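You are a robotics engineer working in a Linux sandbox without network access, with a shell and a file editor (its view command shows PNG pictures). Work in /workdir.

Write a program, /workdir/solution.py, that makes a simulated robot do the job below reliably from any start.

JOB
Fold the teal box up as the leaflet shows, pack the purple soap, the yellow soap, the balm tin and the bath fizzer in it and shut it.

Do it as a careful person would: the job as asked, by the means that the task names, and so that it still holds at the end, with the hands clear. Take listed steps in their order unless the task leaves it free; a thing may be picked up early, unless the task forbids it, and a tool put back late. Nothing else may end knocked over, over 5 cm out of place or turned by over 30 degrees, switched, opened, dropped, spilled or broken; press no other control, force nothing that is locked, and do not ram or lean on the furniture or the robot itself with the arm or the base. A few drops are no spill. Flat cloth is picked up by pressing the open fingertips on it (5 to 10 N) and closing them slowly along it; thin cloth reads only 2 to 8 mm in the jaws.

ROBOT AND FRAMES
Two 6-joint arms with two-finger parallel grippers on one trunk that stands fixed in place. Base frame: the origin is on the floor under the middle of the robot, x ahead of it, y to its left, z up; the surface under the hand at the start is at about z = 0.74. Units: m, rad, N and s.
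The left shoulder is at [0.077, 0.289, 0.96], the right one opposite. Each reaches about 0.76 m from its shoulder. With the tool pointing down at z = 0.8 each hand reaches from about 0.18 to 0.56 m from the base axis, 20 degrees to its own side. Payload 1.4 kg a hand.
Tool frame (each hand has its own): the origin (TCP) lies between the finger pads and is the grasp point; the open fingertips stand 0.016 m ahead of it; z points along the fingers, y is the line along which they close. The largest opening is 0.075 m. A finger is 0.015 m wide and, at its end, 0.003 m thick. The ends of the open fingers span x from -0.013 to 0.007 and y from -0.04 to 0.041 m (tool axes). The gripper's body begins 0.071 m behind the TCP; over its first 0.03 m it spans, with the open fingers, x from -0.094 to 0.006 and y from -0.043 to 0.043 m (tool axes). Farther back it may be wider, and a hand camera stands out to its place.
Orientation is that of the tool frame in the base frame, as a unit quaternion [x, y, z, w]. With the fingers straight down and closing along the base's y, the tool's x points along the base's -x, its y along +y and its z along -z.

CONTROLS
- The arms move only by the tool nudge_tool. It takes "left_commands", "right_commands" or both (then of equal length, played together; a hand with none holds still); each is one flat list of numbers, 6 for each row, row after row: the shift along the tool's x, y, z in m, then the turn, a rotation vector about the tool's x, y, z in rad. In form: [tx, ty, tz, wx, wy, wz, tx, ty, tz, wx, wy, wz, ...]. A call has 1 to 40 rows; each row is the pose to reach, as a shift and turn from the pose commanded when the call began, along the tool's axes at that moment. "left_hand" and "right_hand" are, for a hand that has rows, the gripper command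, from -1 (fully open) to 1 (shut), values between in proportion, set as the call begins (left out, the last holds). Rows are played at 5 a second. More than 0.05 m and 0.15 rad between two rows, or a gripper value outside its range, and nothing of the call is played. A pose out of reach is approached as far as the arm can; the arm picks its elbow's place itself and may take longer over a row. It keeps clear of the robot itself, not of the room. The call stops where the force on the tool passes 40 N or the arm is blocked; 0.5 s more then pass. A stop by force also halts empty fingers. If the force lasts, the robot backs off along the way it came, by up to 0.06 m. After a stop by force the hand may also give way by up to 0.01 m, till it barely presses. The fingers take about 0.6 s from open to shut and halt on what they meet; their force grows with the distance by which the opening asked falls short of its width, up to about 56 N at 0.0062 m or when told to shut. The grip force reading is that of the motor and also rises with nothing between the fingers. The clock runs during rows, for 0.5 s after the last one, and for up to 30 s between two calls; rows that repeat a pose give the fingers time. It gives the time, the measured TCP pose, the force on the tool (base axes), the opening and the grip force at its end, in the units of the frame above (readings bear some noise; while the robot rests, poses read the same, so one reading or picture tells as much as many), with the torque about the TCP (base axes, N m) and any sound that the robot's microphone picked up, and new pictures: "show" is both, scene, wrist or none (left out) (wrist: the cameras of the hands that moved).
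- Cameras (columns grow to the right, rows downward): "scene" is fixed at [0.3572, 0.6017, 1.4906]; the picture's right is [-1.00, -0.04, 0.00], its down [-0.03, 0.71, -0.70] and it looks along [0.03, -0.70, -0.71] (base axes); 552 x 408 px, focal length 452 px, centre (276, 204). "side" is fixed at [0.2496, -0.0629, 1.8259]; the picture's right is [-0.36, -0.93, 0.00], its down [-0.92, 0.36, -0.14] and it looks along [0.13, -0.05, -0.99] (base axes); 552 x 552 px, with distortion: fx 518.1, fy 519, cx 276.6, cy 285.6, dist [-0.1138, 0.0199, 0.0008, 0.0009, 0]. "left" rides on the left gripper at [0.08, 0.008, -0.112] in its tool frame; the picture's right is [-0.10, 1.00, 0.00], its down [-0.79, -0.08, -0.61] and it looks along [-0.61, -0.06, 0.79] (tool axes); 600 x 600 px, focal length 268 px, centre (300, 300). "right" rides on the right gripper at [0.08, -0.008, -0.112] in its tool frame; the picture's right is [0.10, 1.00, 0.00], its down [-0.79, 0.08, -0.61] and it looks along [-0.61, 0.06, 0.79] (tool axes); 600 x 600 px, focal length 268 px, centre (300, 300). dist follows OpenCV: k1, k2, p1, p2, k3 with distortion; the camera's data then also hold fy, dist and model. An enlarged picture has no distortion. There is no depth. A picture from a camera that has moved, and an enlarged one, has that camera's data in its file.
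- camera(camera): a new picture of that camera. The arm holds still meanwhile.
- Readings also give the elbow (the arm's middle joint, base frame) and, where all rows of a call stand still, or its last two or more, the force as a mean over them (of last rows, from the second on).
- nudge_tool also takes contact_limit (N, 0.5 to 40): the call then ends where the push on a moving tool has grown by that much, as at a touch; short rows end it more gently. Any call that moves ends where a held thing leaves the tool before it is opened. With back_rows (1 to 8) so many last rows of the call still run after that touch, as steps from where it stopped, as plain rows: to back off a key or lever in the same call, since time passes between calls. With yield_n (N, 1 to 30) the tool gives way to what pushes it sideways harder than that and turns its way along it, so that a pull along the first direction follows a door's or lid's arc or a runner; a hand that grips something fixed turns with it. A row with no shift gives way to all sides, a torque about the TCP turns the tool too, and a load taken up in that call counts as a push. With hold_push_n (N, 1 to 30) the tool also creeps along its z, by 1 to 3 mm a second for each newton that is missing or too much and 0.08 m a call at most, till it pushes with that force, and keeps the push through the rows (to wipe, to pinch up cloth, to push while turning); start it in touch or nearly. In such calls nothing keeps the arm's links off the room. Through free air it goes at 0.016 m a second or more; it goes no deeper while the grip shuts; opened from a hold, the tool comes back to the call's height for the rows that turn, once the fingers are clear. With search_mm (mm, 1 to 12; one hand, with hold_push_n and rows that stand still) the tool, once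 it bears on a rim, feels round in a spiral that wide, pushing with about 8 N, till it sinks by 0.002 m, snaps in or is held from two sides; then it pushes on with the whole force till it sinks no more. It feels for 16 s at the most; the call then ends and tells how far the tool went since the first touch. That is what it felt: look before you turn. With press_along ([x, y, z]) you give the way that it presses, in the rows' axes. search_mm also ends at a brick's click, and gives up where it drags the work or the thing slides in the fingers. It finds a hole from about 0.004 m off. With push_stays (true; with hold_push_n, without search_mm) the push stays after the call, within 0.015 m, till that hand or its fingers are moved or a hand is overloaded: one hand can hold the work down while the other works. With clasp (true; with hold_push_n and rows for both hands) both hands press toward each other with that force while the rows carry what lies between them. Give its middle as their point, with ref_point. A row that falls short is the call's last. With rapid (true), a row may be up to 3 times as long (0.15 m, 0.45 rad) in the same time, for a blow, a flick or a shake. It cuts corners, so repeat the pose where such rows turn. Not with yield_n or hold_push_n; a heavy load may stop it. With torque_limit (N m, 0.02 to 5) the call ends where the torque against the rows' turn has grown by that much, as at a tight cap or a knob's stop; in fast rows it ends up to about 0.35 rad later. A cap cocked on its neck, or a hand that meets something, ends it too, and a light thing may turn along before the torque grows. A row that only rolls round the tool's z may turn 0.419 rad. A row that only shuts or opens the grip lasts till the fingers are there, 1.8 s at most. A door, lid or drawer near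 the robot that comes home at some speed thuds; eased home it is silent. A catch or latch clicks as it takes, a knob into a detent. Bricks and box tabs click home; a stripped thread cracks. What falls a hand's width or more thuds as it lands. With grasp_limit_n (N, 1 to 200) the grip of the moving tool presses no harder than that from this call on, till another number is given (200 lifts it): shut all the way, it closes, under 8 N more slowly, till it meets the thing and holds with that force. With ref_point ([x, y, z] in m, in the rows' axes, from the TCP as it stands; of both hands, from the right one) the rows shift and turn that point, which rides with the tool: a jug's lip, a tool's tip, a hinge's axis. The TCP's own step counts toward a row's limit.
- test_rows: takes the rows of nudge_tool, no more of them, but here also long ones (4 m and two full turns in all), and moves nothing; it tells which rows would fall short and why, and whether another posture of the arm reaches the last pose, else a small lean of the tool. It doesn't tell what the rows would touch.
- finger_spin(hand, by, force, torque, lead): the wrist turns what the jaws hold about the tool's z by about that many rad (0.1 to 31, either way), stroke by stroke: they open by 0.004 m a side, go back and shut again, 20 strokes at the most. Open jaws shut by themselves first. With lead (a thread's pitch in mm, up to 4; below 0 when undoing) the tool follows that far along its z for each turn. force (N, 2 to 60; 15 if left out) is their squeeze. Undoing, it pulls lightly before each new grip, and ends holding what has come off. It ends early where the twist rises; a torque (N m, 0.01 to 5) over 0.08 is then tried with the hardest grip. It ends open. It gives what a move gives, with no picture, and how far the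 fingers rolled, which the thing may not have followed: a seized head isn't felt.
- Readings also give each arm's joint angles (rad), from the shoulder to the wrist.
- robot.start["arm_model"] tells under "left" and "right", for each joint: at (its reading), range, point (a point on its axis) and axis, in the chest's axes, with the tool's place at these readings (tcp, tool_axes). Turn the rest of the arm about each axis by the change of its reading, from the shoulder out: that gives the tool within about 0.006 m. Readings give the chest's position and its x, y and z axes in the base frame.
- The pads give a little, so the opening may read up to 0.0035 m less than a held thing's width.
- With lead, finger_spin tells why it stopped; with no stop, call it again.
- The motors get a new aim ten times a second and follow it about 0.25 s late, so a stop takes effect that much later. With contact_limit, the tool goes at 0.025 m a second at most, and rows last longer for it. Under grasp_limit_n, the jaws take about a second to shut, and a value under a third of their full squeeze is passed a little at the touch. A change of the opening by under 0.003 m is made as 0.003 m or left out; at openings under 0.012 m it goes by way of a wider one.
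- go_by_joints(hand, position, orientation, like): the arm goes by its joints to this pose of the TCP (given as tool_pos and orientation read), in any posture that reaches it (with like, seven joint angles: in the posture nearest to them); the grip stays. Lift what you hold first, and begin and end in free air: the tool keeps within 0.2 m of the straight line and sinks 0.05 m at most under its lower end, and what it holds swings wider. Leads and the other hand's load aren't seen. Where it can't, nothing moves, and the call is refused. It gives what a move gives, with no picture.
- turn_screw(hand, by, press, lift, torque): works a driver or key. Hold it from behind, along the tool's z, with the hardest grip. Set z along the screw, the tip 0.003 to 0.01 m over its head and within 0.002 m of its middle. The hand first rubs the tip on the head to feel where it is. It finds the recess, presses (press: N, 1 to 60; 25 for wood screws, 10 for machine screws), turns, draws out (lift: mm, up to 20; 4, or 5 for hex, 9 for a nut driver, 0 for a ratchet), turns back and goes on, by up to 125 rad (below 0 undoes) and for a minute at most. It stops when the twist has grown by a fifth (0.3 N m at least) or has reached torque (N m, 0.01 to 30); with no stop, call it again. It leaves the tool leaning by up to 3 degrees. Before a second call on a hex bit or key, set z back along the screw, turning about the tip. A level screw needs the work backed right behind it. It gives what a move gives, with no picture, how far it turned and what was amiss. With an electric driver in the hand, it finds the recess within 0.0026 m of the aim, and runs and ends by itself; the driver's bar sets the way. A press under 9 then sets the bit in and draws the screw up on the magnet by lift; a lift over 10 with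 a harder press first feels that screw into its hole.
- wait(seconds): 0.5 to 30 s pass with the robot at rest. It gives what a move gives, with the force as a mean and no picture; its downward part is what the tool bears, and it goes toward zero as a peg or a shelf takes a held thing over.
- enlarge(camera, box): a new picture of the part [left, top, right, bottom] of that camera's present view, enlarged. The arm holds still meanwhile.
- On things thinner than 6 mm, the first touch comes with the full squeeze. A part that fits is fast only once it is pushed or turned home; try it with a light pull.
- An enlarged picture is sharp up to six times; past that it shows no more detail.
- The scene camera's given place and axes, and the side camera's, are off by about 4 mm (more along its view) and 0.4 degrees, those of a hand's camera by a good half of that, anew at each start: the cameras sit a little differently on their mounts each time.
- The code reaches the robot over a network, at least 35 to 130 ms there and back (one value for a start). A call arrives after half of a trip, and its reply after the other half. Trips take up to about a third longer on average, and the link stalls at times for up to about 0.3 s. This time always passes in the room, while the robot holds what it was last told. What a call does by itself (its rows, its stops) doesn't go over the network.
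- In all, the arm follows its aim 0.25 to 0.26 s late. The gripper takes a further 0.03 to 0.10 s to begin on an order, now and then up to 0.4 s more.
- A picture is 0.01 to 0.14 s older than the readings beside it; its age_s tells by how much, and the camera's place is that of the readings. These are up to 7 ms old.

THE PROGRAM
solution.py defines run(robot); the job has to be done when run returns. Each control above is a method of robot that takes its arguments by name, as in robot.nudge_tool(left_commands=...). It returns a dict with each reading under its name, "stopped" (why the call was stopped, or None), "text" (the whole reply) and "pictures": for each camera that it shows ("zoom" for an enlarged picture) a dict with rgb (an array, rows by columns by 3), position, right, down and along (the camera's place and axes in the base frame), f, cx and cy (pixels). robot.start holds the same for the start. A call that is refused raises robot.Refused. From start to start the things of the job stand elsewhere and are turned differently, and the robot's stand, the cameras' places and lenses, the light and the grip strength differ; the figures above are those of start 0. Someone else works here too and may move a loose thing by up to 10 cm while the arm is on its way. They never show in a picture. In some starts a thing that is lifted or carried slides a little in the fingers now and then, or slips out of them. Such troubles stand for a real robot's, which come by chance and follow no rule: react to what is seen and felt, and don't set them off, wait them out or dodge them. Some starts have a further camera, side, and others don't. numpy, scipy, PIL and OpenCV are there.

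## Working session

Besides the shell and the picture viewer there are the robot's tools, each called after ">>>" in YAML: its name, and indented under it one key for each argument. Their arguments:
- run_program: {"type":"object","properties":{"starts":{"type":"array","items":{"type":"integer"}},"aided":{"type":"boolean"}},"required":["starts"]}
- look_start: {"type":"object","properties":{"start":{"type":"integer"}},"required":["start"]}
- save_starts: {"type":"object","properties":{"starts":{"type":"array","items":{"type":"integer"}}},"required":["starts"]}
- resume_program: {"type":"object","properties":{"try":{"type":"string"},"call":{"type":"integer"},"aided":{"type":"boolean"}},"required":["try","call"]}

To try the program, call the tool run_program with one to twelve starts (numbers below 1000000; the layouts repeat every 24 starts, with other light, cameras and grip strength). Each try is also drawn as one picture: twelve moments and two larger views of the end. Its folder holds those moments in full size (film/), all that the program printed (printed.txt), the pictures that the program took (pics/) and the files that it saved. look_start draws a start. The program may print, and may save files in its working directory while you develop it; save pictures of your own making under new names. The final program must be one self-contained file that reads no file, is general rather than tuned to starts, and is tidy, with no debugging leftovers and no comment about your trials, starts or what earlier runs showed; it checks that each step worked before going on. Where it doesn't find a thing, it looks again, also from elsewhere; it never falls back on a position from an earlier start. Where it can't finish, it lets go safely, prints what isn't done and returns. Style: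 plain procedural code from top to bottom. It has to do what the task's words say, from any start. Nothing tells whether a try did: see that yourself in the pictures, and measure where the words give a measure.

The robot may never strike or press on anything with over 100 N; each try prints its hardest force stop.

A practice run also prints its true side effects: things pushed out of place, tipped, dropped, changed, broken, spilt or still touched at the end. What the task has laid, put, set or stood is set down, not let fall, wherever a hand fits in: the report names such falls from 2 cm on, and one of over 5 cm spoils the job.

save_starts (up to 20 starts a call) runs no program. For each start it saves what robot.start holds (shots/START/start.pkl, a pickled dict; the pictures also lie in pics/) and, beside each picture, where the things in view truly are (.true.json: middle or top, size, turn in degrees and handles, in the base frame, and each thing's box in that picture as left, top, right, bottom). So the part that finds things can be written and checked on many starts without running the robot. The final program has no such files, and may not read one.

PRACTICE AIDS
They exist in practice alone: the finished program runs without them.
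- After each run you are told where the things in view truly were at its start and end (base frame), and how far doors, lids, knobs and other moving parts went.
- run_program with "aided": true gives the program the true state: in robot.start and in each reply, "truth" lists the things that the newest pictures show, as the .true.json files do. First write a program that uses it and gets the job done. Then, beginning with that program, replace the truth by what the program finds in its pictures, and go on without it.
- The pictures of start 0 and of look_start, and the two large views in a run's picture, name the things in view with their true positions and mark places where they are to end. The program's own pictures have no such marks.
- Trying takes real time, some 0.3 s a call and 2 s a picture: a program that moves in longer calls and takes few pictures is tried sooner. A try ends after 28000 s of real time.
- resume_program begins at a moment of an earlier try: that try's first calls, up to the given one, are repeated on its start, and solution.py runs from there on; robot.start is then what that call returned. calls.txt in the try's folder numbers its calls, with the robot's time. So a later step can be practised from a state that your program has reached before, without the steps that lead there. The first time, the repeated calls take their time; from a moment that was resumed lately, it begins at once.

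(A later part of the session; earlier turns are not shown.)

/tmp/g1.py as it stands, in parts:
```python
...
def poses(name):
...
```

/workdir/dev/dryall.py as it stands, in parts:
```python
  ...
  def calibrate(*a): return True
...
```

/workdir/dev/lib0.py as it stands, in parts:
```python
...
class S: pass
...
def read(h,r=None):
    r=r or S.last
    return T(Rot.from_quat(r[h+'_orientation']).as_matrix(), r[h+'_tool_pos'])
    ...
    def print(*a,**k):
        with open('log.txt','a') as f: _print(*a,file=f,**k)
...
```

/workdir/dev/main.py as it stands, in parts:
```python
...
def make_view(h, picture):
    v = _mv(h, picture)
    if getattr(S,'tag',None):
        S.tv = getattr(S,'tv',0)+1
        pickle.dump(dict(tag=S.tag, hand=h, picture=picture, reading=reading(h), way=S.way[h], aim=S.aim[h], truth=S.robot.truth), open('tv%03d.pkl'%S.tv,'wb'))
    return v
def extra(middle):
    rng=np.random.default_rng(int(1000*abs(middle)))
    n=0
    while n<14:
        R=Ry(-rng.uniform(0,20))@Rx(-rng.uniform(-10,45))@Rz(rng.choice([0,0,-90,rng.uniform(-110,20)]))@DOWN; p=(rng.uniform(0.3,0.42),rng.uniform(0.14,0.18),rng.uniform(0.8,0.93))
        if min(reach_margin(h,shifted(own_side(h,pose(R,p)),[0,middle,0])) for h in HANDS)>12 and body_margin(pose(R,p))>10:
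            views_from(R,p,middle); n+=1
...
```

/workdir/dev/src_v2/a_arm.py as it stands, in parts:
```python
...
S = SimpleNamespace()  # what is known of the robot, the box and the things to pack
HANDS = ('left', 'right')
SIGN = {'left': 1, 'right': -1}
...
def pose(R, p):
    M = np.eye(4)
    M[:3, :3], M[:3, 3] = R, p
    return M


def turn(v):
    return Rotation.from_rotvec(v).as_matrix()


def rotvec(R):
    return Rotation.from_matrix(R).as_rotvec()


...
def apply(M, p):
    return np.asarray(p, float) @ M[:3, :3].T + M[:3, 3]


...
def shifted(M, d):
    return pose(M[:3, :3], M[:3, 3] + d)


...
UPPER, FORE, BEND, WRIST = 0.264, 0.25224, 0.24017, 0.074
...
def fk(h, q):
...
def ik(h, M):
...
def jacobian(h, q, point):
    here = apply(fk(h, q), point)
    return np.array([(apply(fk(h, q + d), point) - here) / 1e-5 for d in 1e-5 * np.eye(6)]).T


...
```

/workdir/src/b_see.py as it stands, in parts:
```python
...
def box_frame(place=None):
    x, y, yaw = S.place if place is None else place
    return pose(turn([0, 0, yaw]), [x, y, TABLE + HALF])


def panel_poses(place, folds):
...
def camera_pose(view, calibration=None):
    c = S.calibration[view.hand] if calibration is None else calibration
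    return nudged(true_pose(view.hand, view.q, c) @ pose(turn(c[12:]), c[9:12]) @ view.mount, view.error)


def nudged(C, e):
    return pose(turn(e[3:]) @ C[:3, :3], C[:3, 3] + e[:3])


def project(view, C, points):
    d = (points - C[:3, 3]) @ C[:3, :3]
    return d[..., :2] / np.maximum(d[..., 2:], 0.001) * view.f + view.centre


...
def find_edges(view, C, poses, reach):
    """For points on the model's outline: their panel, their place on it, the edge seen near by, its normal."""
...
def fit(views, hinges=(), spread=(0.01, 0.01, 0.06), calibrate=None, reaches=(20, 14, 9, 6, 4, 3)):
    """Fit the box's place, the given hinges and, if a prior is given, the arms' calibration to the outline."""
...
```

```bash
cd /workdir && cat > dev/cal1.py <<'E'
exec(open('/workdir/dev/geo.py').read())
import time
def load(st):
    out=[]
    for f in sorted(glob.glob(f'/workdir/runs/144_start{st}/tv*.pkl')):
        out.append(pickle.load(open(f,'rb')))
    return out
def mk(d):
    h=d['hand']; M=d['reading']
    S.reply={h+'_orientation':Rotation.from_matrix(M[:3,:3]).as_quat(),h+'_tool_pos':M[:3,3]}; S.way={h:d['way']}
    v=make_view(h,d['picture']); v.d=d; return v
def true_place(d):
    t=d['truth']; A=[];B=[]
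    for n,p in (('left side',(0,.0915)),('right side',(0,-.0915)),('front wall',(-.0765,0)),('back wall',(.0765,0)),('wall top',(-.1195,0)),('inner wall',(-.1265,0)),('lid',(.1205,0)),('tuck',(.2635,0)),
                ('left front ear',(-.0733,.1139)),('right front ear',(-.0733,-.1139)),('left back ear',(.0733,.1139)),('right back ear',(.0733,-.1139))):
        if n in t: A.append(p); B.append(t[n]['pivot'][:2])
    A=np.array(A);B=np.array(B); a=(A-A.mean(0))@[1,1j]; b=(B-B.mean(0))@[1,1j]; yaw=np.angle((b*a.conj()).sum())
    c=B.mean(0)@[1,1j]-np.exp(1j*yaw)*(A.mean(0)@[1,1j]); 
    return np.array([c.real,c.imag,yaw]), np.abs(b-a*np.exp(1j*yaw)).max()
def free_cam(v,place):
    C=camera_pose(v); poses=panel_poses(place,S.folds); A=np.array(list(poses.values()))
    for reach in (6,4,3,3):
        which,local,uv,normal=find_edges(v,C,poses,reach)
        if len(uv)<30: return None
        P=np.einsum('nij,nj->ni',A[which,:3,:3],local)+A[which,:3,3]
        for _ in range(3):
            m=np.array([((project(v,nudged(C,d),P)-uv)*normal).sum(1) for d in [np.zeros(6),*1e-5*np.eye(6)]])
            J=(m[1:]-m[0]).T/1e-5; w=1/(0.25+m[0]**2); H=J.T@(J*w[:,None])
            C=nudged(C,-np.linalg.solve(H+np.diag([1e4]*3+[1e3]*3),J.T@(w*m[0])))
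    ok=np.abs(m[0])<1
    return dict(C=np.linalg.inv(box_frame(place))@C,n=int(ok.sum()),rms=np.sqrt(np.mean(m[0][ok]**2)),P=apply(np.linalg.inv(box_frame(place)),P[ok]),uv=uv[ok],normal=normal[ok])
if __name__=='__main__' and len(sys.argv)>1:
  for st in sys.argv[1:]:
    D=load(st); res=[]
    for tag in 'abc':
        ds=[d for d in D if d['tag']==tag]
        if tag=='a': ds=ds[-16:]
        S.balance={}; V=[mk(d) for d in ds]
        t=time.time(); ok=calibrate(V[:16],0); c16={h:S.calibration[h].copy() for h in HANDS}; p16=S.place.copy()
        tp,e=true_place(ds[15])
        print(st,tag,ok,S.place,tp,round(e,4),round(time.time()-t,1))
        for h in HANDS: print('   ',h,np.degrees(c16[h][:6]).round(2),(c16[h][6:12]*1000).round(1),np.degrees(c16[h][12:]).round(2))
        for i,v in enumerate(V):
            v.error=np.zeros(6); S.place=p16.copy(); fit([v],spread=(1e-6,)*3,reaches=(14,9,6))
            r=free_cam(v,p16)
            if r: res.append(dict(r,tag=tag,i=i,hand=v.hand,q=v.q,qm=ik(v.hand,v.d['reading']),way=v.d['way'],aim=v.d['aim'],mount=v.mount,f=v.f,centre=v.centre,place=tp,c16=c16,p16=p16))
    pickle.dump(res,open(f'/tmp/cal{st}.pkl','wb'))
E
(python3 dev/cal1.py 71 72 74 > /tmp/o1 2>&1 & python3 dev/cal1.py 76 78 79 > /tmp/o2 2>&1; wait; cat /tmp/o1 /tmp/o2)
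```

```text
71 a True [ 0.3953  0.1382 -0.0491] [ 0.4005  0.1464 -0.0128] 0.001 2.1
    left [ 2.07 -0.66  0.46 -1.5   0.33 -1.75] [-5.3  2.6 -2.3 -1.5  1.5 -1.6] [0.08 0.01 0.03]
    right [-1.4   0.74  0.66  5.87 -0.24  0.47] [ 5.9 -0.9  3.1  0.6 -1.9 -1.1] [ 0.05 -0.06  0.05]
71 b True [0.3832 0.0749 0.042 ] [0.3903 0.0882 0.1274] 0.0427 2.0
    left [ 2.25 -0.43 -0.92 -0.31  0.17 -1.78] [-4.8  4.1 -5.7 -1.1  1.4 -1.4] [ 0.03 -0.03  0.01]
    right [-1.39  0.56 -1.91  8.64 -0.01  0.68] [ 5.3 -2.7 -9.4  0.3 -1.2 -2.1] [-0.02 -0.1   0.03]
71 c True [ 0.3816 -0.0431  0.0594] [ 0.3946 -0.017   0.2475] 0.1328 2.3
    left [ 2.39  0.05 -0.24 -1.2   0.27 -1.79] [-4.6  4.1 -0.9 -1.   0.8 -2.3] [-0.14 -0.03  0.05]
    right [-1.32 -0.15 -0.9   8.17 -0.15  0.89] [ 5.5 -2.9 -9.8  0.1 -1.4 -1.9] [ 0.02 -0.02  0.02]
72 a True [ 0.392   0.0132 -0.3612] [ 0.3939  0.0098 -0.3644] 0.0008 2.2
    left [-0.27 -0.57  0.23  0.81  0.57 -0.86] [-0.  -0.1 -3.5  0.4 -0.9  2.5] [ 0.27 -0.29  0.01]
    right [-0.28  0.21 -0.26  0.6  -1.01  2.26] [-0.  -0.1 -0.9 -2.   1.3 -0.3] [ 0.11 -0.06  0.05]
72 b True [ 0.3851  0.0768 -0.041 ] [ 0.3858  0.0563 -0.2649] 0.0713 2.0
    left [ 0.03 -0.45 -1.41  2.22  0.27 -0.72] [-0.3  1.7 -9.4  0.2 -1.   2.5] [ 0.2 -0.3 -0. ]
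    right [-0.36  0.2  -1.46  2.   -0.95  2.23] [ 0.5 -1.8 -7.1 -2.3  1.9 -0.9] [ 0.03 -0.1   0.03]
72 c True [ 0.3772 -0.0462 -0.0073] [ 0.3788 -0.0488 -0.0397] 0.0249 2.2
    left [ 0.01 -0.04 -1.7   2.33  0.42 -0.77] [-0.2  1.8 -9.  -0.1 -1.8  2.4] [ 0.08 -0.26  0.02]
    right [-0.29 -0.09 -0.98  1.66 -0.96  2.33] [ 0.3 -2.1 -6.1 -2.1  1.4 -0.6] [-0.02 -0.08  0.04]
74 a True [ 0.3299  0.0291 -0.0593] [ 0.3373  0.0373 -0.0288] 0.0008 2.2
    left [ 0.8  -0.45  0.47 -1.32 -2.31  1.24] [-3.1  2.5 -1.6  0.4  0.1 -0.4] [-0.02 -0.25 -0.01]
    right [-1.74 -0.49  0.53  4.22 -0.34 -0.61] [ 3.7 -1.6 -5.9 -2.9 -0.6 -1.9] [ 0.11  0.06 -0.02]
74 b True [0.3881 0.0863 0.0096] [ 0.3816  0.0862 -0.0939] 0.0604 2.2
    left [ 0.92 -0.39 -1.56  0.48 -2.37  1.34] [-3.5  3.  -8.7  0.5  0.4 -0.2] [ 0.01 -0.28 -0.04]
    right [-1.78  0.14  0.14  4.29 -0.12 -0.61] [ 3.9 -1.9 -2.1 -1.8 -1.1 -1.8] [ 0.17 -0.   -0.01]
74 c True [ 0.3839 -0.0235  0.0642] [ 0.3815 -0.0104  0.1492] 0.051 2.1
    left [ 0.79  0.01 -0.37 -0.85 -2.24  1.3 ] [-3.1  3.6 -1.8  0.9 -0.3 -0.8] [-0.13 -0.31 -0.02]
    right [-1.53 -0.27 -0.95  5.63 -0.24 -0.46] [ 3.7 -2.4 -9.5 -2.3 -1.2 -1.5] [ 0.11  0.05 -0.01]
76 a True [ 0.456  -0.0549 -0.1967] [ 0.4563 -0.0635 -0.2164] 0.0007 2.1
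    left [-0.72  0.37 -0.15  2.55  2.    0.44] [ 2.5 -0.1 -0.2  3.1  1.  -1.3] [ 0.07 -0.31 -0.01]
    right [ 0.68 -0.45  0.61 -2.31 -1.24  0.79] [-2.6 -1.2  0.6 -1.1 -1.3 -1. ] [-0.   -0.04  0.01]
76 b True [0.3774 0.0886 0.0307] [ 0.3919  0.0528 -0.2762] 0.127 2.2
    left [-0.64  0.   -1.28  3.83  1.74  0.6 ] [ 2.5  1.2 -7.8  2.7  1.5 -1.3] [-0.03 -0.27 -0.04]
    right [ 0.79  0.01 -1.55 -0.4  -1.35  0.75] [-2.2 -2.4 -7.5 -1.  -1.  -1.8] [ 0.14 -0.15  0.01]
76 c True [ 0.3778 -0.0433 -0.0158] [ 0.3898 -0.0584 -0.1101] 0.0694 2.2
    left [-0.77  0.33 -0.57  3.09  1.98  0.57] [ 2.7  1.4 -2.9  3.   0.6 -1.7] [-0.06 -0.31  0.  ]
    right [ 0.93 -0.29 -1.3  -0.56 -1.51  0.84] [-2.7 -2.7 -7.9 -0.9 -1.3 -1.9] [ 0.14 -0.16  0.02]
78 a True [ 0.4394 -0.0047 -0.07  ] [ 0.4361 -0.0148 -0.1044] 0.0007 2.3
    left [-2.19  0.25 -0.1   3.28  0.71  1.56] [ 5.4 -4.6 -3.4  2.7  1.1 -2.4] [-0.17 -0.12 -0.03]
    right [ 1.51 -0.41 -0.48 -3.56 -0.04 -5.95] [-5.5  3.  -3.3 -2.5 -1.6  1.3] [ 0.11 -0.07 -0.1 ]
78 b True [ 0.3799  0.0799 -0.0022] [ 0.3884  0.0574 -0.1879] 0.0785 2.1
    left [-1.96  0.06 -1.54  4.74  0.49  1.7 ] [ 5.  -2.5 -9.9  2.3  0.8 -1.7] [-0.22 -0.1  -0.05]
    right [ 1.59 -0.14 -2.06 -2.16 -0.11 -5.86] [-5.   1.1 -9.6 -2.4 -1.6  1.2] [ 0.21 -0.11 -0.11]
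78 c True [ 0.3781 -0.0422 -0.0249] [ 0.3788 -0.0495 -0.0286] 0.0569 2.3
    left [-2.16  0.42 -0.3   3.51  0.79  1.58] [ 5.4 -2.4 -3.2  2.6 -0.1 -2.6] [-0.21 -0.12 -0.01]
    right [ 1.8  -0.37 -1.79 -2.38 -0.25 -5.72] [-5.6  1.1 -8.8 -2.4 -1.7  1.8] [ 0.22 -0.15 -0.1 ]
79 a True [ 0.3362 -0.0199 -0.5516] [ 0.3375 -0.0202 -0.5396] 0.0008 2.2
    left [-0.21 -0.45  0.31 -0.73 -1.74 -1.36] [-1.1  2.9 -2.1 -0.4  0.8  2.7] [-0.02 -0.15  0.02]
    right [-1.08  0.08  0.14  1.58 -1.55  4.69] [ 1.5 -2.7 -1.1 -1.9  2.2 -0.6] [-0.1  -0.2   0.08]
79 b True [0.3851 0.08   0.0128] [ 0.3777  0.0624 -0.2808] 0.1595 2.1
    left [-0.26 -0.49 -1.17  0.68 -1.85 -1.34] [-1.3  4.3 -8.7 -0.6  1.   1.9] [ 0.01 -0.14  0.02]
    right [-0.94  0.4  -1.52  3.04 -1.54  4.74] [ 1.1 -3.8 -7.8 -2.1  2.2 -1. ] [-0.12 -0.16  0.09]
79 c True [ 0.3767 -0.0457  0.0029] [ 0.3715 -0.0436 -0.0608] 0.1335 2.2
    left [-0.07 -0.07 -1.42  0.67 -1.82 -1.22] [-1.3  5.1 -8.4 -0.8  0.4  1.7] [-0.13 -0.08  0.04]
    right [-0.9   0.   -1.04  2.75 -1.59  4.83] [ 1.6 -4.4 -7.1 -1.9  2.2 -0.5] [-0.14 -0.16  0.09]
```

```bash
cd /workdir && cat > dev/cal2.py <<'E'
exec(open('/workdir/dev/geo.py').read())
STS=[71,72,74,76,78,79]
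R={s:pickle.load(open(f'/tmp/cal{s}.pkl','rb')) for s in STS}
def info(r):
    v=SimpleNamespace(f=r['f'],centre=r['centre']); C=r['C']
    m=np.array([((project(v,nudged(C,d),r['P'])-r['uv'])*r['normal']).sum(1) for d in [np.zeros(6),*1e-5*np.eye(6)]])
    J=(m[1:]-m[0]).T/1e-5; H=J.T@J/1.0**2
    cov=np.linalg.inv(H+np.eye(6)*1)+np.diag([0.0005**2]*3+[0.0015**2]*3)
    return np.linalg.cholesky(np.linalg.inv(cov)).T
for s in STS:
    for r in R[s]: r['W']=info(r)
def feats(h,q):
    a=np.array([q[1], q[1]+q[2]-BEND, q[1]+q[2]+q[3]])
    return a
def model(r,c,extra):
    h=r['hand']; q=r['q']+c[:6]
    dq,post=extra(r,q)
    return post@shifted(fk(h,q+dq),c[6:9])@pose(turn(c[12:15]),c[9:12])@r['mount']
def resid(r,C,place):
    T=box_frame(place)@r['C']; B=box_frame(place)[:3,:3].T
    return np.r_[B@(T[:3,3]-C[:3,3]),B@rotvec(T[:3,:3]@C[:3,:3].T)]
def solve(rs,extra=None,sig=(),base=0.02,verbose=False):
    n=15+len(sig); sg=np.array(([0.06]*6+[base]*3+[0.003]*3+[0.005]*3+list(sig))*2)
    tags=sorted({r['tag'] for r in rs}); p0={t:[r['p16'] for r in rs if r['tag']==t][0] for t in tags}
    pa=[r['place'] for r in rs if r['tag']=='a']
    x=np.r_[np.zeros(2*n),np.concatenate([p0[t] for t in tags])]
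    x0=x.copy(); sg=np.r_[sg,[0.1]*3*len(tags)]
    if pa: x0[2*n:2*n+3]=pa[0]; sg[2*n:2*n+3]=[0.0003,0.0003,0.002]
    for i,h in enumerate(HANDS): x[i*n:i*n+15]=rs[0]['c16'][h]
    def one(r,y):
        c=y[:n]; ex=(lambda r,q:extra(r,q,c[15:])) if extra else (lambda r,q:(0,np.eye(4)))
        return r['W']@resid(r,model(r,c,ex),y[n:])
    for it in range(4):
        H=np.diag(sg**-2.);g=(x-x0)/sg**2; E=[]
        for r in rs:
            i=HANDS.index(r['hand']); j=tags.index(r['tag']); cols=np.r_[i*n:i*n+n,2*n+3*j:2*n+3*j+3]
            y=x[cols]; e=one(r,y); J=np.array([(one(r,y+d)-e)/1e-6 for d in 1e-6*np.eye(len(y))]).T
            w=1/(1+e@e/30); H[np.ix_(cols,cols)]+=w*J.T@J; g[cols]+=w*J.T@e; E.append(e@e); r['e']=e
        x=x-np.linalg.solve(H,g)
    return x,n,np.array(E),np.sqrt(np.diag(np.linalg.inv(H)))
def show(x,n,E,sd,k=57.3):
    print('  chi2 med %.1f mean %.1f'%(np.median(E),np.mean(np.minimum(E,100))),x[2*n:])
    for i in range(2):
        c=x[i*n:i*n+n]; print('    ',np.degrees(c[:6]).round(2),(c[6:12]*1000).round(1),np.degrees(c[12:15]).round(2),(k*c[15:]).round(2))
E
cat > /tmp/a.py <<'E'
exec(open('/workdir/dev/cal2.py').read())
for s in STS:
    print(s,len(R[s]),np.median([r['rms'] for r in R[s]])); o=solve(R[s]); show(*o)
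print(o[3][:15]*np.r_[[57.3]*6,[1000]*6,[57.3]*3])
E
python3 /tmp/a.py
```

```text
71 104 0.20821943440227403
  chi2 med 4.7 mean 17.3 [ 0.4005  0.1464 -0.013   0.3895  0.0833  0.0823  0.3945 -0.0339  0.1018]
     [-0.07 -0.05  0.38 -1.88  0.14 -1.86] [-6.2 -0.8  1.5 -1.   1.1 -1.6] [-0.02  0.03  0.01] []
     [ 0.78 -0.17 -0.46  7.93 -0.1   0.64] [30.2 -4.6 -7.5  0.3 -1.  -1.9] [ 0.01 -0.09  0.01] []
72 104 0.20829347714487664
  chi2 med 5.9 mean 15.8 [ 0.3939  0.0098 -0.3644  0.3862  0.0751 -0.0418  0.3782 -0.0477 -0.008 ]
     [-0.13 -0.18 -0.2   0.96  0.39 -0.95] [ 2.3 -1.2 -2.6  0.4 -1.5  2.7] [ 0.25 -0.31  0.02] []
     [-0.55  0.03 -0.16  0.86 -0.97  2.14] [ 2.1 -1.7 -2.1 -2.   1.7 -0.8] [-0.02 -0.09  0.  ] []
74 104 0.19377366125155088
  chi2 med 4.4 mean 13.3 [ 0.3373  0.0373 -0.0289  0.392   0.0974  0.0411  0.3917 -0.0144  0.0939]
     [-0.92  0.07 -0.06 -1.29 -2.36  1.29] [-4.9  3.5  0.3  0.9 -0.1 -0.1] [-0.07 -0.32 -0.01] []
     [-0.02 -0.33 -0.23  5.07 -0.23 -0.67] [20.7 -1.1 -6.4 -2.1 -0.7 -1.5] [ 0.15  0.07 -0.  ] []
76 104 0.20863161852393602
  chi2 med 8.2 mean 18.2 [ 0.4563 -0.0635 -0.2163  0.379   0.0812  0.0091  0.3773 -0.0518 -0.0389]
     [ 0.4  -0.01 -0.31  3.13  1.89  0.41] [10.6 -1.1 -3.7  3.   0.9 -1.8] [ 0.08 -0.32 -0.01] []
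     [-0.61  0.05 -0.24 -1.84 -1.37  0.58] [-9.  -2.1 -0.5 -0.8 -1.  -1.2] [ 0.04 -0.07  0.01] []
78 104 0.19724142027201058
  chi2 med 8.3 mean 19.5 [ 0.4361 -0.0148 -0.1043  0.3781  0.0725 -0.0361  0.3735 -0.0516 -0.0601]
     [-0.27  0.07 -0.18  3.65  0.63  1.45] [13.3 -1.2 -4.   2.6  0.  -2. ] [-0.16 -0.08 -0.01] []
     [-0.56 -0.11 -1.   -3.32 -0.18 -6.16] [-19.5   5.4  -3.4  -2.4  -1.2   2.3] [ 0.12 -0.05 -0.03] []
79 104 0.20461381305709156
  chi2 med 6.3 mean 16.2 [ 0.3375 -0.0202 -0.5397  0.384   0.0794  0.0238  0.3768 -0.0457  0.0151]
     [-0.92 -0.1  -0.04 -0.7  -1.87 -1.42] [-4.2  0.2 -1.2 -0.3  0.5  2.8] [-0.03 -0.13  0.01] []
     [-0.39  0.15 -0.18  1.93 -1.61  4.69] [ 5.9 -6.9 -2.9 -2.1  2.4 -0.8] [-0.17 -0.19  0.02] []
[0.1288 0.1144 0.1518 0.1251 0.0306 0.2897 0.889  0.783  0.647  0.1683 0.2678 0.3737 0.0298 0.0303 0.2848]
```

```bash
cd /workdir && cat > /tmp/a.py <<'E'
exec(open('/workdir/dev/cal2.py').read())
I=np.eye(4)
def grav(h,q):
    # generalized gravity directions: masses at elbow, wrist, hand
    a=feats(h,q); 
    Jh=jacobian(h,q,[-0.03,0,-0.1])[2]
    return -Jh, np.array([0,UPPER*np.sin(a[0])+FORE*np.sin(a[1]),FORE*np.sin(a[1]),0,0,0])
models={
 'play':(lambda r,q,p:(p*r['way'],I),[0.01]*6),
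 'gain':(lambda r,q,p:(p*(q-[0.5,0.7,1.5,1,1.57,0.5]),I),[0.03]*6),
 'tilt':(lambda r,q,p:(0,pose(turn([p[0],p[1],0]),np.array([0.06,0.3*SIGN[r['hand']],0.96])-turn([p[0],p[1],0])@[0.06,0.3*SIGN[r['hand']],0.96])),[0.03]*2),
 'sagh':(lambda r,q,p:(p*r['g'][0]*10,I),[0.03]*6),
 'lag':(lambda r,q,p:(p*(r['aim']-r['qm'])*57.3,I),[0.01]*6),
 'rad':(lambda r,q,p:(0,pose(np.eye(3),turn([0,0,-SIGN[r['hand']]*q[0]])@[p[0],p[1],0]*0.0573)),[0.5]*2),
}
for s in STS:
    for r in R[s]: r['g']=grav(r['hand'],r['q'])
for m in sys.argv[1:]:
    print('=====',m)
    for s in (71,72,78):
        o=solve(R[s],*models[m]); show(*o)
E
(python3 /tmp/a.py play gain tilt > /tmp/o1 & python3 /tmp/a.py sagh lag rad > /tmp/o2; wait; cat /tmp/o1 /tmp/o2 | cut -c1-190)
```

```text
===== play
  chi2 med 4.4 mean 16.7 [ 0.4005  0.1464 -0.013   0.3895  0.0835  0.0822  0.3945 -0.0339  0.1016]
     [ 0.   -0.03  0.46 -1.99  0.17 -1.78] [-6.1 -0.5  1.7 -0.9  1.2 -1.8] [-0.01  0.03  0.  ] [ 0.02 -0.01 -0.04  0.03  0.05  0.02]
     [ 0.87 -0.08 -0.35  7.72 -0.06  0.73] [30.3 -4.9 -6.7  0.4 -1.  -2. ] [-0.02 -0.1   0.01] [ 0.01 -0.01 -0.04  0.04  0.02  0.05]
  chi2 med 4.4 mean 15.1 [ 0.3939  0.0098 -0.3644  0.3861  0.075  -0.0418  0.3779 -0.0477 -0.008 ]
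     [-0.08 -0.21 -0.12  0.89  0.42 -0.89] [ 2.2 -1.2 -2.8  0.4 -1.5  2.3] [ 0.27 -0.29  0.02] [ 0.03  0.   -0.02  0.05  0.09  0.  ]
     [-0.49  0.01 -0.03  0.74 -0.93  2.21] [ 2.2 -1.8 -1.9 -2.   1.7 -1.1] [-0.04 -0.09  0.  ] [ 0.02 -0.   -0.02  0.05  0.03  0.03]
  chi2 med 7.2 mean 18.6 [ 0.4361 -0.0148 -0.1043  0.3781  0.0724 -0.0361  0.3734 -0.0516 -0.0602]
     [-0.18  0.09 -0.06  3.49  0.65  1.54] [13.4 -1.  -3.6  2.6  0.1 -2.2] [-0.16 -0.08 -0.01] [ 0.02 -0.03 -0.03  0.05  0.03  0.01]
     [-0.49 -0.15 -0.82 -3.46 -0.12 -6.07] [-19.1   5.3  -3.3  -2.3  -1.2   1.9] [ 0.07 -0.06 -0.03] [0.03 0.02 0.01 0.09 0.07 0.04]
===== gain
  chi2 med 4.7 mean 16.5 [ 0.4005  0.1464 -0.013   0.3894  0.0833  0.0818  0.3944 -0.0338  0.1015]
     [-0.11 -0.1   0.27 -1.74  0.23 -1.85] [-6.8 -1.1 -0.3 -1.   1.2 -2.6] [-0.01  0.03  0.  ] [-0.12 -0.12 -0.22 -0.24  0.29  0.03]
     [ 0.79 -0.54  0.11  7.79 -0.11  0.67] [31.1 -3.8 -8.3  0.3 -1.1 -2.5] [ 0.01 -0.1   0.01] [ 0.01 -0.1  -0.48 -0.33 -0.06  0.  ]
  chi2 med 4.6 mean 15.0 [ 0.3939  0.0098 -0.3644  0.3862  0.0749 -0.042   0.378  -0.0477 -0.0079]
     [-0.17 -0.35 -0.15  1.13  0.51 -0.94] [ 2.4 -2.1 -5.1  0.4 -1.4  1.3] [ 0.28 -0.28  0.02] [-0.04  0.07 -0.17 -0.15  0.41  0.04]
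     [-0.55 -0.12  0.02  0.85 -0.96  2.16] [ 2.4 -1.4 -2.8 -2.1  1.6 -1.3] [-0.02 -0.1   0.  ] [-0.06 -0.06 -0.21 -0.17  0.02  0.04]
  chi2 med 7.4 mean 18.9 [ 0.4361 -0.0148 -0.1043  0.3781  0.0724 -0.0365  0.3733 -0.0515 -0.0601]
     [-0.27 -0.03 -0.15  3.75  0.69  1.5 ] [13.2 -1.5 -5.3  2.7  0.1 -2.8] [-0.14 -0.09 -0.01] [-0.1  -0.06 -0.19 -0.15  0.18  0.06]
     [-0.6  -0.18 -1.05 -3.14 -0.11 -6.14] [-19.5   6.   -5.5  -2.4  -1.3   1. ] [ 0.1  -0.05 -0.03] [-0.16  0.1  -0.04  0.03  0.29  0.05]
===== tilt
  chi2 med 3.6 mean 15.7 [ 0.4005  0.1464 -0.013   0.3898  0.0832  0.0814  0.3944 -0.034   0.1007]
     [ 0.09  0.74  0.14 -1.7  -0.2  -1.66] [-6.3  0.  -0.1 -0.9  1.5 -2.1] [-0.03  0.04  0.  ] [ 0.21 -0.88]
     [ 0.62  0.05 -0.41  7.89  0.23  0.46] [29.4 -3.6 -7.9  0.1 -0.8 -2.1] [-0.01 -0.06  0.01] [ 0.46 -0.02]
  chi2 med 3.2 mean 13.9 [ 0.3939  0.0098 -0.3644  0.3862  0.0749 -0.0419  0.3781 -0.0478 -0.0083]
     [-0.04  0.85 -0.45  1.15  0.11 -0.79] [ 1.5 -0.9 -4.6  0.4 -1.1  2. ] [ 0.27 -0.29  0.01] [ 0.05 -1.13]
     [-0.49  0.22 -0.24  0.93 -1.21  2.26] [ 2.  -2.3 -2.6 -2.   1.5 -0.9] [-0.01 -0.1   0.01] [-0.17 -0.3 ]
  chi2 med 4.5 mean 17.0 [ 0.4361 -0.0148 -0.1043  0.3783  0.0724 -0.0365  0.3734 -0.0516 -0.0606]
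     [-0.09  0.53 -0.35  3.83  0.17  1.71] [13.4 -0.3 -5.5  2.9  0.5 -2.3] [-0.15 -0.09 -0.02] [ 0.37 -0.71]
     [-0.47  0.5  -1.2  -3.13 -0.62 -5.93] [-19.7   4.7  -4.6  -2.3  -1.6   1.8] [ 0.13 -0.06 -0.03] [-0.24 -0.81]
===== sagh
  chi2 med 4.4 mean 16.1 [ 0.4005  0.1464 -0.013   0.3892  0.0835  0.0821  0.3942 -0.0338  0.1017]
     [-0.05 -0.1  -0.01 -1.83  0.2  -1.83] [-7.2 -0.6  1.1 -1.   1.3 -1.8] [-0.05  0.02  0.  ] [ 0.    0.05  0.09  0.26 -0.46  0.16]
     [ 0.81 -0.71 -0.77  7.82 -0.12  0.67] [29.9 -4.6 -7.1  0.3 -1.1 -1.5] [ 0.02 -0.08  0.01] [-0.    0.15  0.15  0.13  0.12 -0.79]
  chi2 med 4.5 mean 14.4 [ 0.3939  0.0098 -0.3644  0.3861  0.0751 -0.042   0.3779 -0.0477 -0.0079]
     [-0.12 -0.65 -0.46  1.08  0.47 -0.94] [ 1.8 -1.5 -4.1  0.2 -1.3  2. ] [ 0.24 -0.3   0.02] [-0.    0.13  0.07  0.26 -0.64 -0.23]
     [-0.54 -0.26 -0.43  0.82 -0.99  2.15] [ 1.8 -1.8 -1.8 -2.   1.6 -0.4] [ 0.   -0.08  0.  ] [-0.    0.09  0.11  0.18  0.04 -0.04]
  chi2 med 7.1 mean 18.2 [ 0.4361 -0.0148 -0.1043  0.3781  0.0725 -0.0361  0.3733 -0.0515 -0.0599]
     [-0.22 -0.21 -0.53  3.58  0.65  1.51] [12.8 -1.  -4.1  2.6  0.3 -2. ] [-0.18 -0.06 -0.01] [ 0.    0.1   0.12  0.27 -0.25 -0.39]
     [-0.53 -0.54 -1.26 -3.15 -0.13 -6.11] [-19.6   5.5  -4.7  -2.5  -1.3   1.7] [ 0.14 -0.07 -0.03] [-0.    0.11  0.08  0.1  -0.45  0.92]
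===== lag
  chi2 med 4.7 mean 17.0 [ 0.4005  0.1464 -0.013   0.3895  0.0833  0.0823  0.3945 -0.034   0.1018]
     [-0.05 -0.01  0.32 -1.87  0.14 -1.83] [-6.4 -0.7  1.4 -1.   1.1 -1.6] [-0.03  0.03  0.  ] [-0.05  0.06  0.03  0.07  0.18 -0.03]
     [ 0.84 -0.1  -0.42  7.8  -0.09  0.69] [30.2 -5.2 -6.5  0.4 -0.9 -1.3] [-0.02 -0.09  0.01] [-0.12  0.02  0.06 -0.13 -0.11 -0.19]
  chi2 med 5.3 mean 15.7 [ 0.3939  0.0098 -0.3644  0.3861  0.0751 -0.0418  0.3781 -0.0477 -0.008 ]
     [-0.12 -0.17 -0.23  0.97  0.4  -0.94] [ 2.2 -1.2 -2.6  0.4 -1.5  2.7] [ 0.25 -0.31  0.02] [-0.03  0.07 -0.01 -0.14  0.15 -0.03]
     [-0.54  0.02 -0.15  0.83 -0.97  2.15] [ 2.  -1.7 -2.  -2.   1.7 -0.6] [-0.02 -0.08  0.  ] [-0.04  0.01 -0.07 -0.15 -0.11 -0.04]
  chi2 med 8.3 mean 19.1 [ 0.4361 -0.0148 -0.1043  0.378   0.0724 -0.0358  0.3735 -0.0516 -0.0599]
     [-0.28  0.1  -0.23  3.68  0.64  1.45] [13.1 -1.4 -4.1  2.6  0.  -2.1] [-0.14 -0.09 -0.01] [ 0.08 -0.01 -0.06 -0.16  0.06  0.03]
     [-0.54 -0.15 -0.91 -3.36 -0.18 -6.15] [-19.3   5.3  -3.2  -2.4  -1.2   2.3] [ 0.1  -0.07 -0.03] [-0.07 -0.07 -0.03 -0.12 -0.18 -0.16]
===== rad
  chi2 med 5.5 mean 16.0 [ 0.4005  0.1464 -0.0131  0.3889  0.0827  0.0823  0.3942 -0.0338  0.1017]
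     [-0.13  0.12  0.14 -1.8   0.12 -1.91] [-2.9 -2.7 -0.1 -1.2  1.2 -3.2] [-0.03  0.03  0.01] [-4.85  0.1 ]
     [ 0.75  0.25 -0.82  7.87 -0.11  0.61] [35.1 -6.6 -8.6  0.  -1.1 -3.8] [-0.   -0.08  0.01] [-5.28  4.74]
  chi2 med 5.6 mean 14.7 [ 0.3939  0.0098 -0.3644  0.3859  0.0743 -0.0417  0.378  -0.0477 -0.0079]
     [-0.18  0.14 -0.47  0.91  0.37 -0.99] [ 7.2 -1.9 -4.2  0.1 -1.4  0.4] [ 0.26 -0.3   0.02] [-6.19 -1.94]
     [-0.58  0.24 -0.34  0.83 -0.98  2.1 ] [ 5.9 -3.3 -3.2 -2.3  1.6 -2.4] [-0.02 -0.07  0.  ] [-3.76  3.34]
  chi2 med 8.1 mean 18.5 [ 0.4361 -0.0148 -0.1043  0.3779  0.0719 -0.0361  0.3735 -0.0513 -0.0601]
     [-0.31  0.29 -0.2   3.45  0.62  1.41] [17.8 -0.8 -5.   2.4  0.2 -4.1] [-0.14 -0.07 -0.01] [-4.65 -2.73]
     [-0.63  0.23 -1.23 -3.43 -0.19 -6.22] [-14.1   4.2  -4.7  -2.7  -1.4  -0.1] [ 0.11 -0.03 -0.03] [-5.74  3.95]
```

```bash
cd /workdir && cat > /tmp/a.py <<'E'
exec(open('/workdir/dev/cal2.py').read())
for s in (72,78):
    x,n,E,sd=solve(R[s]); tags='abc'
    for r,e in zip(R[s],E):
        i=HANDS.index(r['hand']); j=tags.index(r['tag'])
        d=resid(r,model(r,x[i*n:i*n+n],lambda r,q:(0,np.eye(4))),x[2*n+3*j:2*n+3*j+3])
        if e>22: print(s,r['tag'],r['i'],r['hand'][0],r['n'],round(e),(d[:3]*1000).round(1),np.degrees(d[3:]).round(2),np.degrees(r['q']).round(),r['way'].round(1))
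E
python3 /tmp/a.py
```

```text
72 a 7 r 110 25 [-2.   0.7 -2.2] [ 0.1  -0.63 -0.22] [ 30.  27. 100.  54.  90. -60.] [ 1. -1.  1. -1.  1. -1.]
72 b 10 l 165 170 [ 5.5  0.  -4.1] [-0.88 -0.16 -0.05] [ -5.  30. 112.  42.  45.  -6.] [-1.  1.  1. -1. -1.  1.]
72 b 11 r 175 83 [ 4.   1.5 -3.6] [0.44 0.04 0.04] [ 15.  28. 116.  21.  48.  19.] [-1.  1.  1. -1. -1.  1.]
72 b 26 l 84 75 [ 5.3  1.2 -3.6] [-0.47  0.18 -0.21] [ 27.  12. 134.  30.  90. -62.] [ 1.  1. -1.  1.  1. -1.]
72 b 27 r 85 64 [ 4.6 -0.2 -4.5] [0.41 0.16 0.19] [ 46.  24. 117.  35.  93. -47.] [ 1.  1. -1.  1.  1. -1.]
72 b 42 l 193 111 [ 4.7  2.5 -3.7] [-0.85  0.21  0.08] [  8.  11. 104.  55.  81.   1.] [-1.  1. -1.  1. -1.  1.]
72 c 6 l 115 57 [-1.2 -4.3 -3.5] [ 0.47 -0.68  0.27] [ 30.  26. 101.  53.  90. -59.] [ 1. -1.  1. -1.  1. -1.]
72 c 10 l 182 89 [ 4.3 -1.1 -3.7] [-0.57  0.01 -0.04] [  6.  27. 116.  30.  45.   9.] [-1.  1.  1. -1. -1.  1.]
72 c 11 r 141 26 [ 4.2 -0.3 -2.4] [0.49 0.09 0.28] [  6.  27. 117.  30.  46.   6.] [-1.  1.  1. -1. -1.  1.]
72 c 14 l 76 85 [ 6.9 -0.2  2.1] [ 0.3   0.48 -0.15] [ 26.  15. 110.  54.  90.  52.] [-1.  1. -1.  1. -1.  1.]
72 c 20 l 186 100 [ 4.2 -0.3 -4.3] [-0.54 -0.02 -0.07] [ 11.  23. 111.  38.  60.  13.] [-1.  1.  1. -1. -1. -1.]
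72 c 21 r 131 62 [ 5.4 -1.6 -4.2] [0.75 0.03 0.15] [ 11.  23. 111.  39.  62.  10.] [-1.  1.  1. -1. -1. -1.]
72 c 22 l 103 93 [ 4.   0.1 -5.8] [-0.49 -0.01 -0.02] [25. 31. 95. 55. 93.  2.] [ 1.  1. -1.  1.  1. -1.]
72 c 38 l 216 81 [ 4.7  0.3 -4.5] [-0.69  0.06 -0.13] [  4.   9. 115.  42.  48.   7.] [-1.  1. -1. -1. -1. -1.]
72 c 43 r 196 91 [ 5.6 -1.5 -1.9] [0.42 0.18 0.2 ] [ 11.  -5. 127.  37.  65.  10.] [-1. -1.  1.  1. -1. -1.]
78 a 6 l 98 91 [ 3.2 -0.6 -6.9] [-0.5  -0.28  0.11] [ 30.  26. 100.  53.  90. -60.] [ 1. -1.  1. -1. -1. -1.]
78 b 6 l 134 59 [-0.3 -1.3 -4. ] [-0.05 -0.63  0.14] [ 23.  19. 109.  48.  90. -71.] [ 1. -1.  1. -1.  1. -1.]
78 b 10 l 164 147 [ 5.3 -0.1 -3.6] [-0.7  -0.24 -0.11] [ -3.  29. 113.  40.  45.  -9.] [-1.  1.  1. -1. -1.  1.]
78 b 11 r 179 51 [ 3.   0.7 -2.7] [0.43 0.02 0.07] [ 13.  29. 115.  27.  47.  26.] [-1.  1.  1. -1. -1.  1.]
78 b 15 r 92 71 [6.9 1.2 4. ] [-0.59  0.59  0.24] [ 32.  23. 101.  61.  90.  65.] [-1.  1. -1.  1. -1.  1.]
78 b 16 l 152 40 [-2.1 -0.4 -4.8] [-0.14 -0.48  0.11] [ 27.  16. 101.  58. 100. -79.] [ 1.  1. -1.  1.  1. -1.]
78 b 21 r 177 60 [ 4.1 -1.3 -0.5] [0.19 0.01 0.16] [ 25.  14. 133.  13.  76.  33.] [-1. -1.  1. -1. -1.  1.]
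78 b 25 r 243 37 [-2.1 -2.6  1.9] [-0.14  0.02  0.06] [ 27.   6. 147.  -6.  62. -12.] [-1. -1.  1. -1. -1.  1.]
78 b 26 l 80 36 [ 4.6  1.3 -3.7] [-0.47  0.16 -0.13] [ 29.  10. 137.  26.  90. -65.] [ 1.  1. -1.  1.  1. -1.]
78 b 27 r 86 47 [ 3.5 -1.3 -3.7] [0.17 0.1  0.13] [ 43.  25. 116.  40.  92. -40.] [ 1.  1. -1.  1.  1. -1.]
78 b 29 r 183 33 [ 4.   0.2 -3.5] [0.49 0.06 0.18] [ 10.  11. 114.  38.  49.  21.] [-1. -1. -1. -1. -1.  1.]
78 b 33 r 188 58 [ 4.  -1.7 -1.3] [0.25 0.06 0.13] [ 27.  11. 135.  14.  77.  34.] [-1.  1.  1. -1. -1.  1.]
78 b 42 l 190 72 [ 3.6  2.3 -3.8] [-0.76  0.16  0.09] [  9.  10. 105.  52.  81.  -2.] [-1.  1. -1.  1. -1.  1.]
78 c 9 r 197 30 [ 1.2  0.8 -1.7] [ 0.36 -0.17  0.  ] [ 11.  20. 111.  42.  51. -68.] [-1. -1.  1. -1. -1. -1.]
78 c 11 r 141 31 [ 4.1 -0.8 -1.6] [0.56 0.06 0.35] [  4.  28. 116.  36.  46.  13.] [-1.  1.  1. -1. -1.  1.]
78 c 14 l 74 76 [ 6.3 -0.6  1.9] [ 0.33  0.41 -0.15] [ 28.  13. 112.  51.  89.  50.] [-1.  1. -1.  1. -1.  1.]
78 c 20 l 187 93 [ 4.2 -0.8 -4. ] [-0.44 -0.04 -0.05] [ 12.  23. 112.  36.  60.  10.] [-1.  1.  1. -1. -1. -1.]
78 c 21 r 130 54 [ 5.  -1.5 -3.4] [ 0.78 -0.01  0.17] [  9.  25. 110.  44.  61.  18.] [-1.  1.  1. -1. -1. -1.]
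78 c 22 l 104 84 [ 4.9  0.6 -5. ] [-0.46  0.14 -0.1 ] [27. 30. 96. 51. 92. -0.] [ 1.  1. -1.  1.  1. -1.]
78 c 23 r 102 103 [ 4.1 -2.4 -4. ] [0.76 0.01 0.01] [22. 33. 93. 60. 93.  6.] [ 1.  1. -1.  1.  1. -1.]
78 c 25 r 178 34 [ 3.6  0.4 -0.1] [ 0.4  -0.04  0.18] [  5.  21. 130.   8.  49.  -6.] [-1. -1.  1. -1. -1. -1.]
78 c 31 r 172 28 [ 1.1  0.4 -2.4] [ 0.34 -0.16 -0.02] [ 15.  21. 115.  37.  68. -66.] [-1.  1. -1. -1. -1. -1.]
78 c 33 r 136 47 [ 1.2 -0.4 -3.2] [ 0.1  -0.44 -0.12] [ 35.  17. 125.  32. 106. -48.] [ 1. -1.  1. -1.  1.  1.]
78 c 38 l 226 92 [ 5.1 -0.3 -3.8] [-0.5   0.06 -0.17] [  6.   9. 116.  40.  48.   3.] [-1.  1. -1. -1. -1. -1.]
```

```bash
cd /workdir && cat > /tmp/a.py <<'E'
exec(open('/workdir/dev/cal2.py').read())
for s in (72,):
    x,n,E,sd=solve(R[s]); tags='abc'
    m0={h:np.median([r['mount'] for r in R[s] if r['hand']==h],0) for h in HANDS}
    prev={}
    for r,e in zip(R[s],E):
        h=r['hand']; i=HANDS.index(r['hand']); j=tags.index(r['tag'])
        c=x[i*n:i*n+n]; pl=x[2*n+3*j:2*n+3*j+3]
        f=lambda dq: r['W']@resid(r,model(r,c,lambda r,q:(dq,np.eye(4))),pl)
        J=np.array([(f(d)-f(0))/1e-6 for d in 1e-6*np.eye(6)]).T
        dq=-np.linalg.solve(J.T@J+np.eye(6)/0.03**2,J.T@f(0))
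        if h=='left' and r['tag']!='a': print(s,r['tag'],r['i'],r['hand'][0],round(e),np.degrees(dq).round(1),(1000*(r['mount']-m0[h])[:3,3]).round(1),np.degrees(r['q']).round(),np.degrees(r['q']-prev.get(h,0)).round())
        prev[h]=r['q']
E
python3 /tmp/a.py
```

```text
72 b 0 l 9 [ 0.  -0.5  0.5 -0.3  0.1  0.2] [-0.1  0.   0. ] [ 19.   7. 104.  69.  89.  20.] [ -7.  -8.  -7.  15.  -1. -31.]
72 b 2 l 10 [ 0.1 -0.4  0.4 -0.2  0.4  0.3] [ 0.  -0.4 -0.1] [ 23.   8. 124.  47.  89.  24.] [  4.   1.  20. -21.  -0.   4.]
72 b 4 l 2 [ 0.  -0.1  0.3 -0.2  0.1  0.1] [ 0.   0.  -0.3] [15. 36. 84. 59. 90. 16.] [ -8.  28. -40.  12.   0.  -8.]
72 b 6 l 3 [-0.  -0.   0.  -0.1  0.  -0. ] [ 0.1 -0.1 -0. ] [ 22.  21. 107.  51.  90. -68.] [  6. -15.  23.  -8.   0. -84.]
72 b 8 l 6 [-0.1 -0.  -0.1  0.  -0.2 -0. ] [-0.3 -0.2 -0.1] [  3.  21. 110.  46.  50. -85.] [-19.  -1.   3.  -5. -40. -17.]
72 b 10 l 170 [ 0.   1.5 -1.3 -0.2 -0.9 -0.1] [ 0.4 -0.1 -0.2] [ -5.  30. 112.  42.  45.  -6.] [-7. 10.  1. -4. -5. 80.]
72 b 12 l 7 [ 0.2 -0.4  0.3  0.1  0.1  0.1] [-0.2  0.4  0.1] [ 22.  -0. 118.  34. 100.  20.] [ 27. -31.   6.  -8.  55.  26.]
72 b 14 l 7 [ 0.  -0.4  0.3 -0.1  0.1  0.2] [-0.1  0.   0.2] [ 16.  11. 115.  53.  89.  41.] [ -6.  11.  -3.  19. -11.  21.]
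72 b 16 l 1 [ 0.1  0.1 -0.1  0.1  0.1  0.1] [-0.1 -0.2  0.2] [ 25.  18.  99.  61. 100. -77.] [   9.    7.  -17.    8.   11. -118.]
72 b 18 l 2 [ 0.  -0.1 -0.   0.2  0.1 -0. ] [0.3 0.  0.2] [ 21.   5. 125.  27.  86. -48.] [ -4. -13.  26. -34. -14.  29.]
72 b 20 l 7 [-0.1 -0.2  0.2 -0.2 -0.3  0.1] [ 0.2 -0.2 -0.1] [  4.   9. 139.  15.  68.   5.] [-17.   4.  14. -12. -18.  53.]
72 b 22 l 3 [-0.  -0.1 -0.1  0.3  0.  -0. ] [-0.1  0.2  0. ] [ 11.   4. 114.  53.  73. -78.] [  7.  -5. -25.  38.   5. -84.]
72 b 24 l 9 [-0.2 -0.2 -0.2  0.4 -0.3 -0.2] [-0.   0.3 -0.1] [  2.   0. 149.   9.  48. -45.] [ -8.  -4.  36. -45. -25.  34.]
72 b 26 l 75 [-0.7  1.1 -0.6 -0.6 -0.5 -0.9] [ 0.2 -0.3  0.1] [ 27.  12. 134.  30.  90. -62.] [ 25.  12. -15.  21.  42. -18.]
72 b 28 l 16 [-0.1  0.4 -0.1 -0.1 -0.5 -0.3] [-0.  -0.4  0.1] [ -9.  15. 109.  55.  45. -12.] [-36.   3. -26.  26. -45.  50.]
72 b 30 l 8 [-0.  -0.2 -0.1  0.1  0.1 -0.1] [-0.1  0.  -0.3] [ 18.  -7. 145.  25.  75. -76.] [ 27. -22.  36. -31.  30. -64.]
72 b 32 l 8 [ 0.2 -0.3  0.1  0.   0.1  0.1] [-0.3  0.6 -0.1] [  5.   4. 141.  16.  68.   6.] [-12.  11.  -3.  -9.  -7.  82.]
72 b 34 l 4 [ 0.1 -0.2  0.1  0.1 -0.   0.1] [-0.1 -0.1  0.1] [ 17.  16. 108.  49.  95.  17.] [ 12.  11. -33.  33.  28.  11.]
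72 b 36 l 6 [ 0.  -0.3  0.4 -0.2 -0.2  0.1] [ 0.1  0.1 -0. ] [  1.  17. 106.  48.  59.   2.] [-16.   1.  -3.  -1. -37. -15.]
72 b 38 l 6 [ 0.  -0.2  0.   0.1 -0.1  0. ] [0.1 0.1 0.2] [  2.  17. 130.  26.  70.   2.] [  0.  -0.  25. -22.  12.   1.]
72 b 40 l 4 [ 0.1 -0.2  0.1  0.2  0.   0.1] [ 0.4 -0.2 -0.1] [ 18.   5. 117.  44.  91. -44.] [ 16. -12. -14.  17.  21. -47.]
72 b 42 l 111 [-0.7  1.2 -0.5 -0.5 -1.  -0.5] [0.3 0.4 0.2] [  8.  11. 104.  55.  81.   1.] [-10.   7. -13.  11. -10.  46.]
72 c 0 l 12 [ 0.4 -0.4  0.4 -0.2  0.4  0.6] [0.1 0.  0.1] [30. 12. 98. 70. 90. 30.] [22.  1. -6. 15.  9. 29.]
72 c 2 l 18 [ 0.4 -0.1 -0.3  0.5  0.7  0.4] [-0.2 -0.3  0. ] [ 34.  13. 118.  49.  90.  35.] [  4.   1.  20. -21.  -0.   4.]
72 c 4 l 7 [0.1 0.  0.  0.1 0.2 0.2] [-0.1 -0.2 -0.1] [23. 41. 76. 62. 90. 24.] [-12.  28. -41.  13.   0. -11.]
72 c 6 l 57 [ 0.7  0.6  0.2 -1.1  0.7  0.9] [ 0.3  0.1 -0.2] [ 30.  26. 101.  53.  90. -59.] [  8. -15.  24.  -9.   0. -83.]
72 c 8 l 1 [-0.   0.1 -0.2  0.2 -0.  -0.1] [-0.3 -0.2 -0.1] [ 13.  20. 112.  37.  51. -73.] [-17.  -6.  11. -16. -38. -13.]
72 c 10 l 89 [ 0.1  1.3 -0.9 -0.5 -0.6  0.1] [-0.  -0.1 -0. ] [  6.  27. 116.  30.  45.   9.] [-7.  7.  4. -7. -6. 82.]
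72 c 12 l 20 [ 0.5 -0.2  0.1  0.4  0.4  0.3] [-0.  -0.  -0.2] [ 32.   6. 112.  36. 105.  29.] [ 26. -22.  -5.   6.  59.  20.]
72 c 14 l 85 [-0.5  1.3 -1.6  0.7 -0.  -0.6] [0.2 0.4 0.1] [ 26.  15. 110.  54.  90.  52.] [ -6.   9.  -1.  18. -15.  23.]
72 c 16 l 2 [ 0.1 -0.3  0.2  0.2  0.1  0.1] [ 0.1 -0.  -0.4] [ 18.  19. 105.  42.  89.  18.] [ -8.   4.  -5. -12.  -1. -34.]
72 c 18 l 4 [ 0.2 -0.4  0.3  0.1  0.2  0.2] [-0.   0.1 -0.1] [ 17.  15. 105.  40.  75.  18.] [ -1.  -4.  -0.  -2. -14.  -0.]
72 c 20 l 100 [-0.1  1.2 -0.7 -0.6 -0.5 -0.1] [ 0.2 -0.  -0.3] [ 11.  23. 111.  38.  60.  13.] [ -6.   8.   6.  -2. -15.  -5.]
72 c 22 l 93 [-0.3  1.  -0.3 -1.  -0.4 -0.3] [-0.1 -0.2  0.2] [25. 31. 95. 55. 93.  2.] [ 14.   8. -17.  17.  32. -10.]
72 c 24 l 6 [-0.1 -0.1 -0.1  0.3 -0.2 -0.3] [0.2 0.1 0.1] [  8.  20. 131.   3.  49. -11.] [-17. -12.  37. -52. -44. -13.]
72 c 26 l 6 [ 0.1 -0.1 -0.   0.3  0.2 -0. ] [-0.1 -0.2  0.1] [ 24.  -3. 121.  40.  78. -66.] [ 16. -22. -10.  37.  28. -55.]
72 c 28 l 12 [ 0.2 -0.1 -0.   0.2  0.3  0.2] [ 0.3 -0.   0.1] [ 26.   1. 119.  44.  74. -62.] [ 3.  3. -3.  5. -4.  4.]
72 c 30 l 2 [-0.1  0.  -0.   0.1  0.  -0.1] [ 0.1  0.  -0. ] [ 17.  20. 116.  32.  68. -71.] [ -9.  19.  -2. -13.  -6.  -8.]
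72 c 32 l 5 [ 0.  -0.1  0.1  0.1  0.3 -0. ] [-0.  -0.2  0.1] [ 38.  17. 125.  28. 105. -51.] [21. -3.  9. -3. 37. 19.]
72 c 34 l 4 [ 0.  -0.2 -0.   0.3  0.2  0.1] [0.3 0.2 0.2] [ 19.  15. 122.  38.  79.  21.] [-19.  -2.  -3.  10. -27.  72.]
72 c 36 l 11 [ 0.3 -0.3  0.2  0.2  0.2  0.4] [0.2 0.  0.2] [ 28.   1. 115.  50.  95.  28.] [  8. -13.  -6.  13.  16.   7.]
72 c 38 l 81 [-0.2  1.4 -0.4 -0.8 -0.7 -0.2] [0.1 0.  0.2] [  4.   9. 115.  42.  48.   7.] [-23.   8.  -0.  -8. -46. -21.]
72 c 40 l 1 [ 0.1 -0.3  0.1  0.2  0.1  0. ] [-0.1 -0.3 -0.4] [ 17.   8. 127.  22.  80.  17.] [ 12.  -2.  12. -21.  32.  10.]
72 c 42 l 9 [ 0.1 -0.5  0.4  0.   0.1  0.1] [ 0.1 -0.1 -0.2] [ 11.  -5. 127.  37.  64.  13.] [ -5. -13.  -0.  15. -16.  -4.]
```

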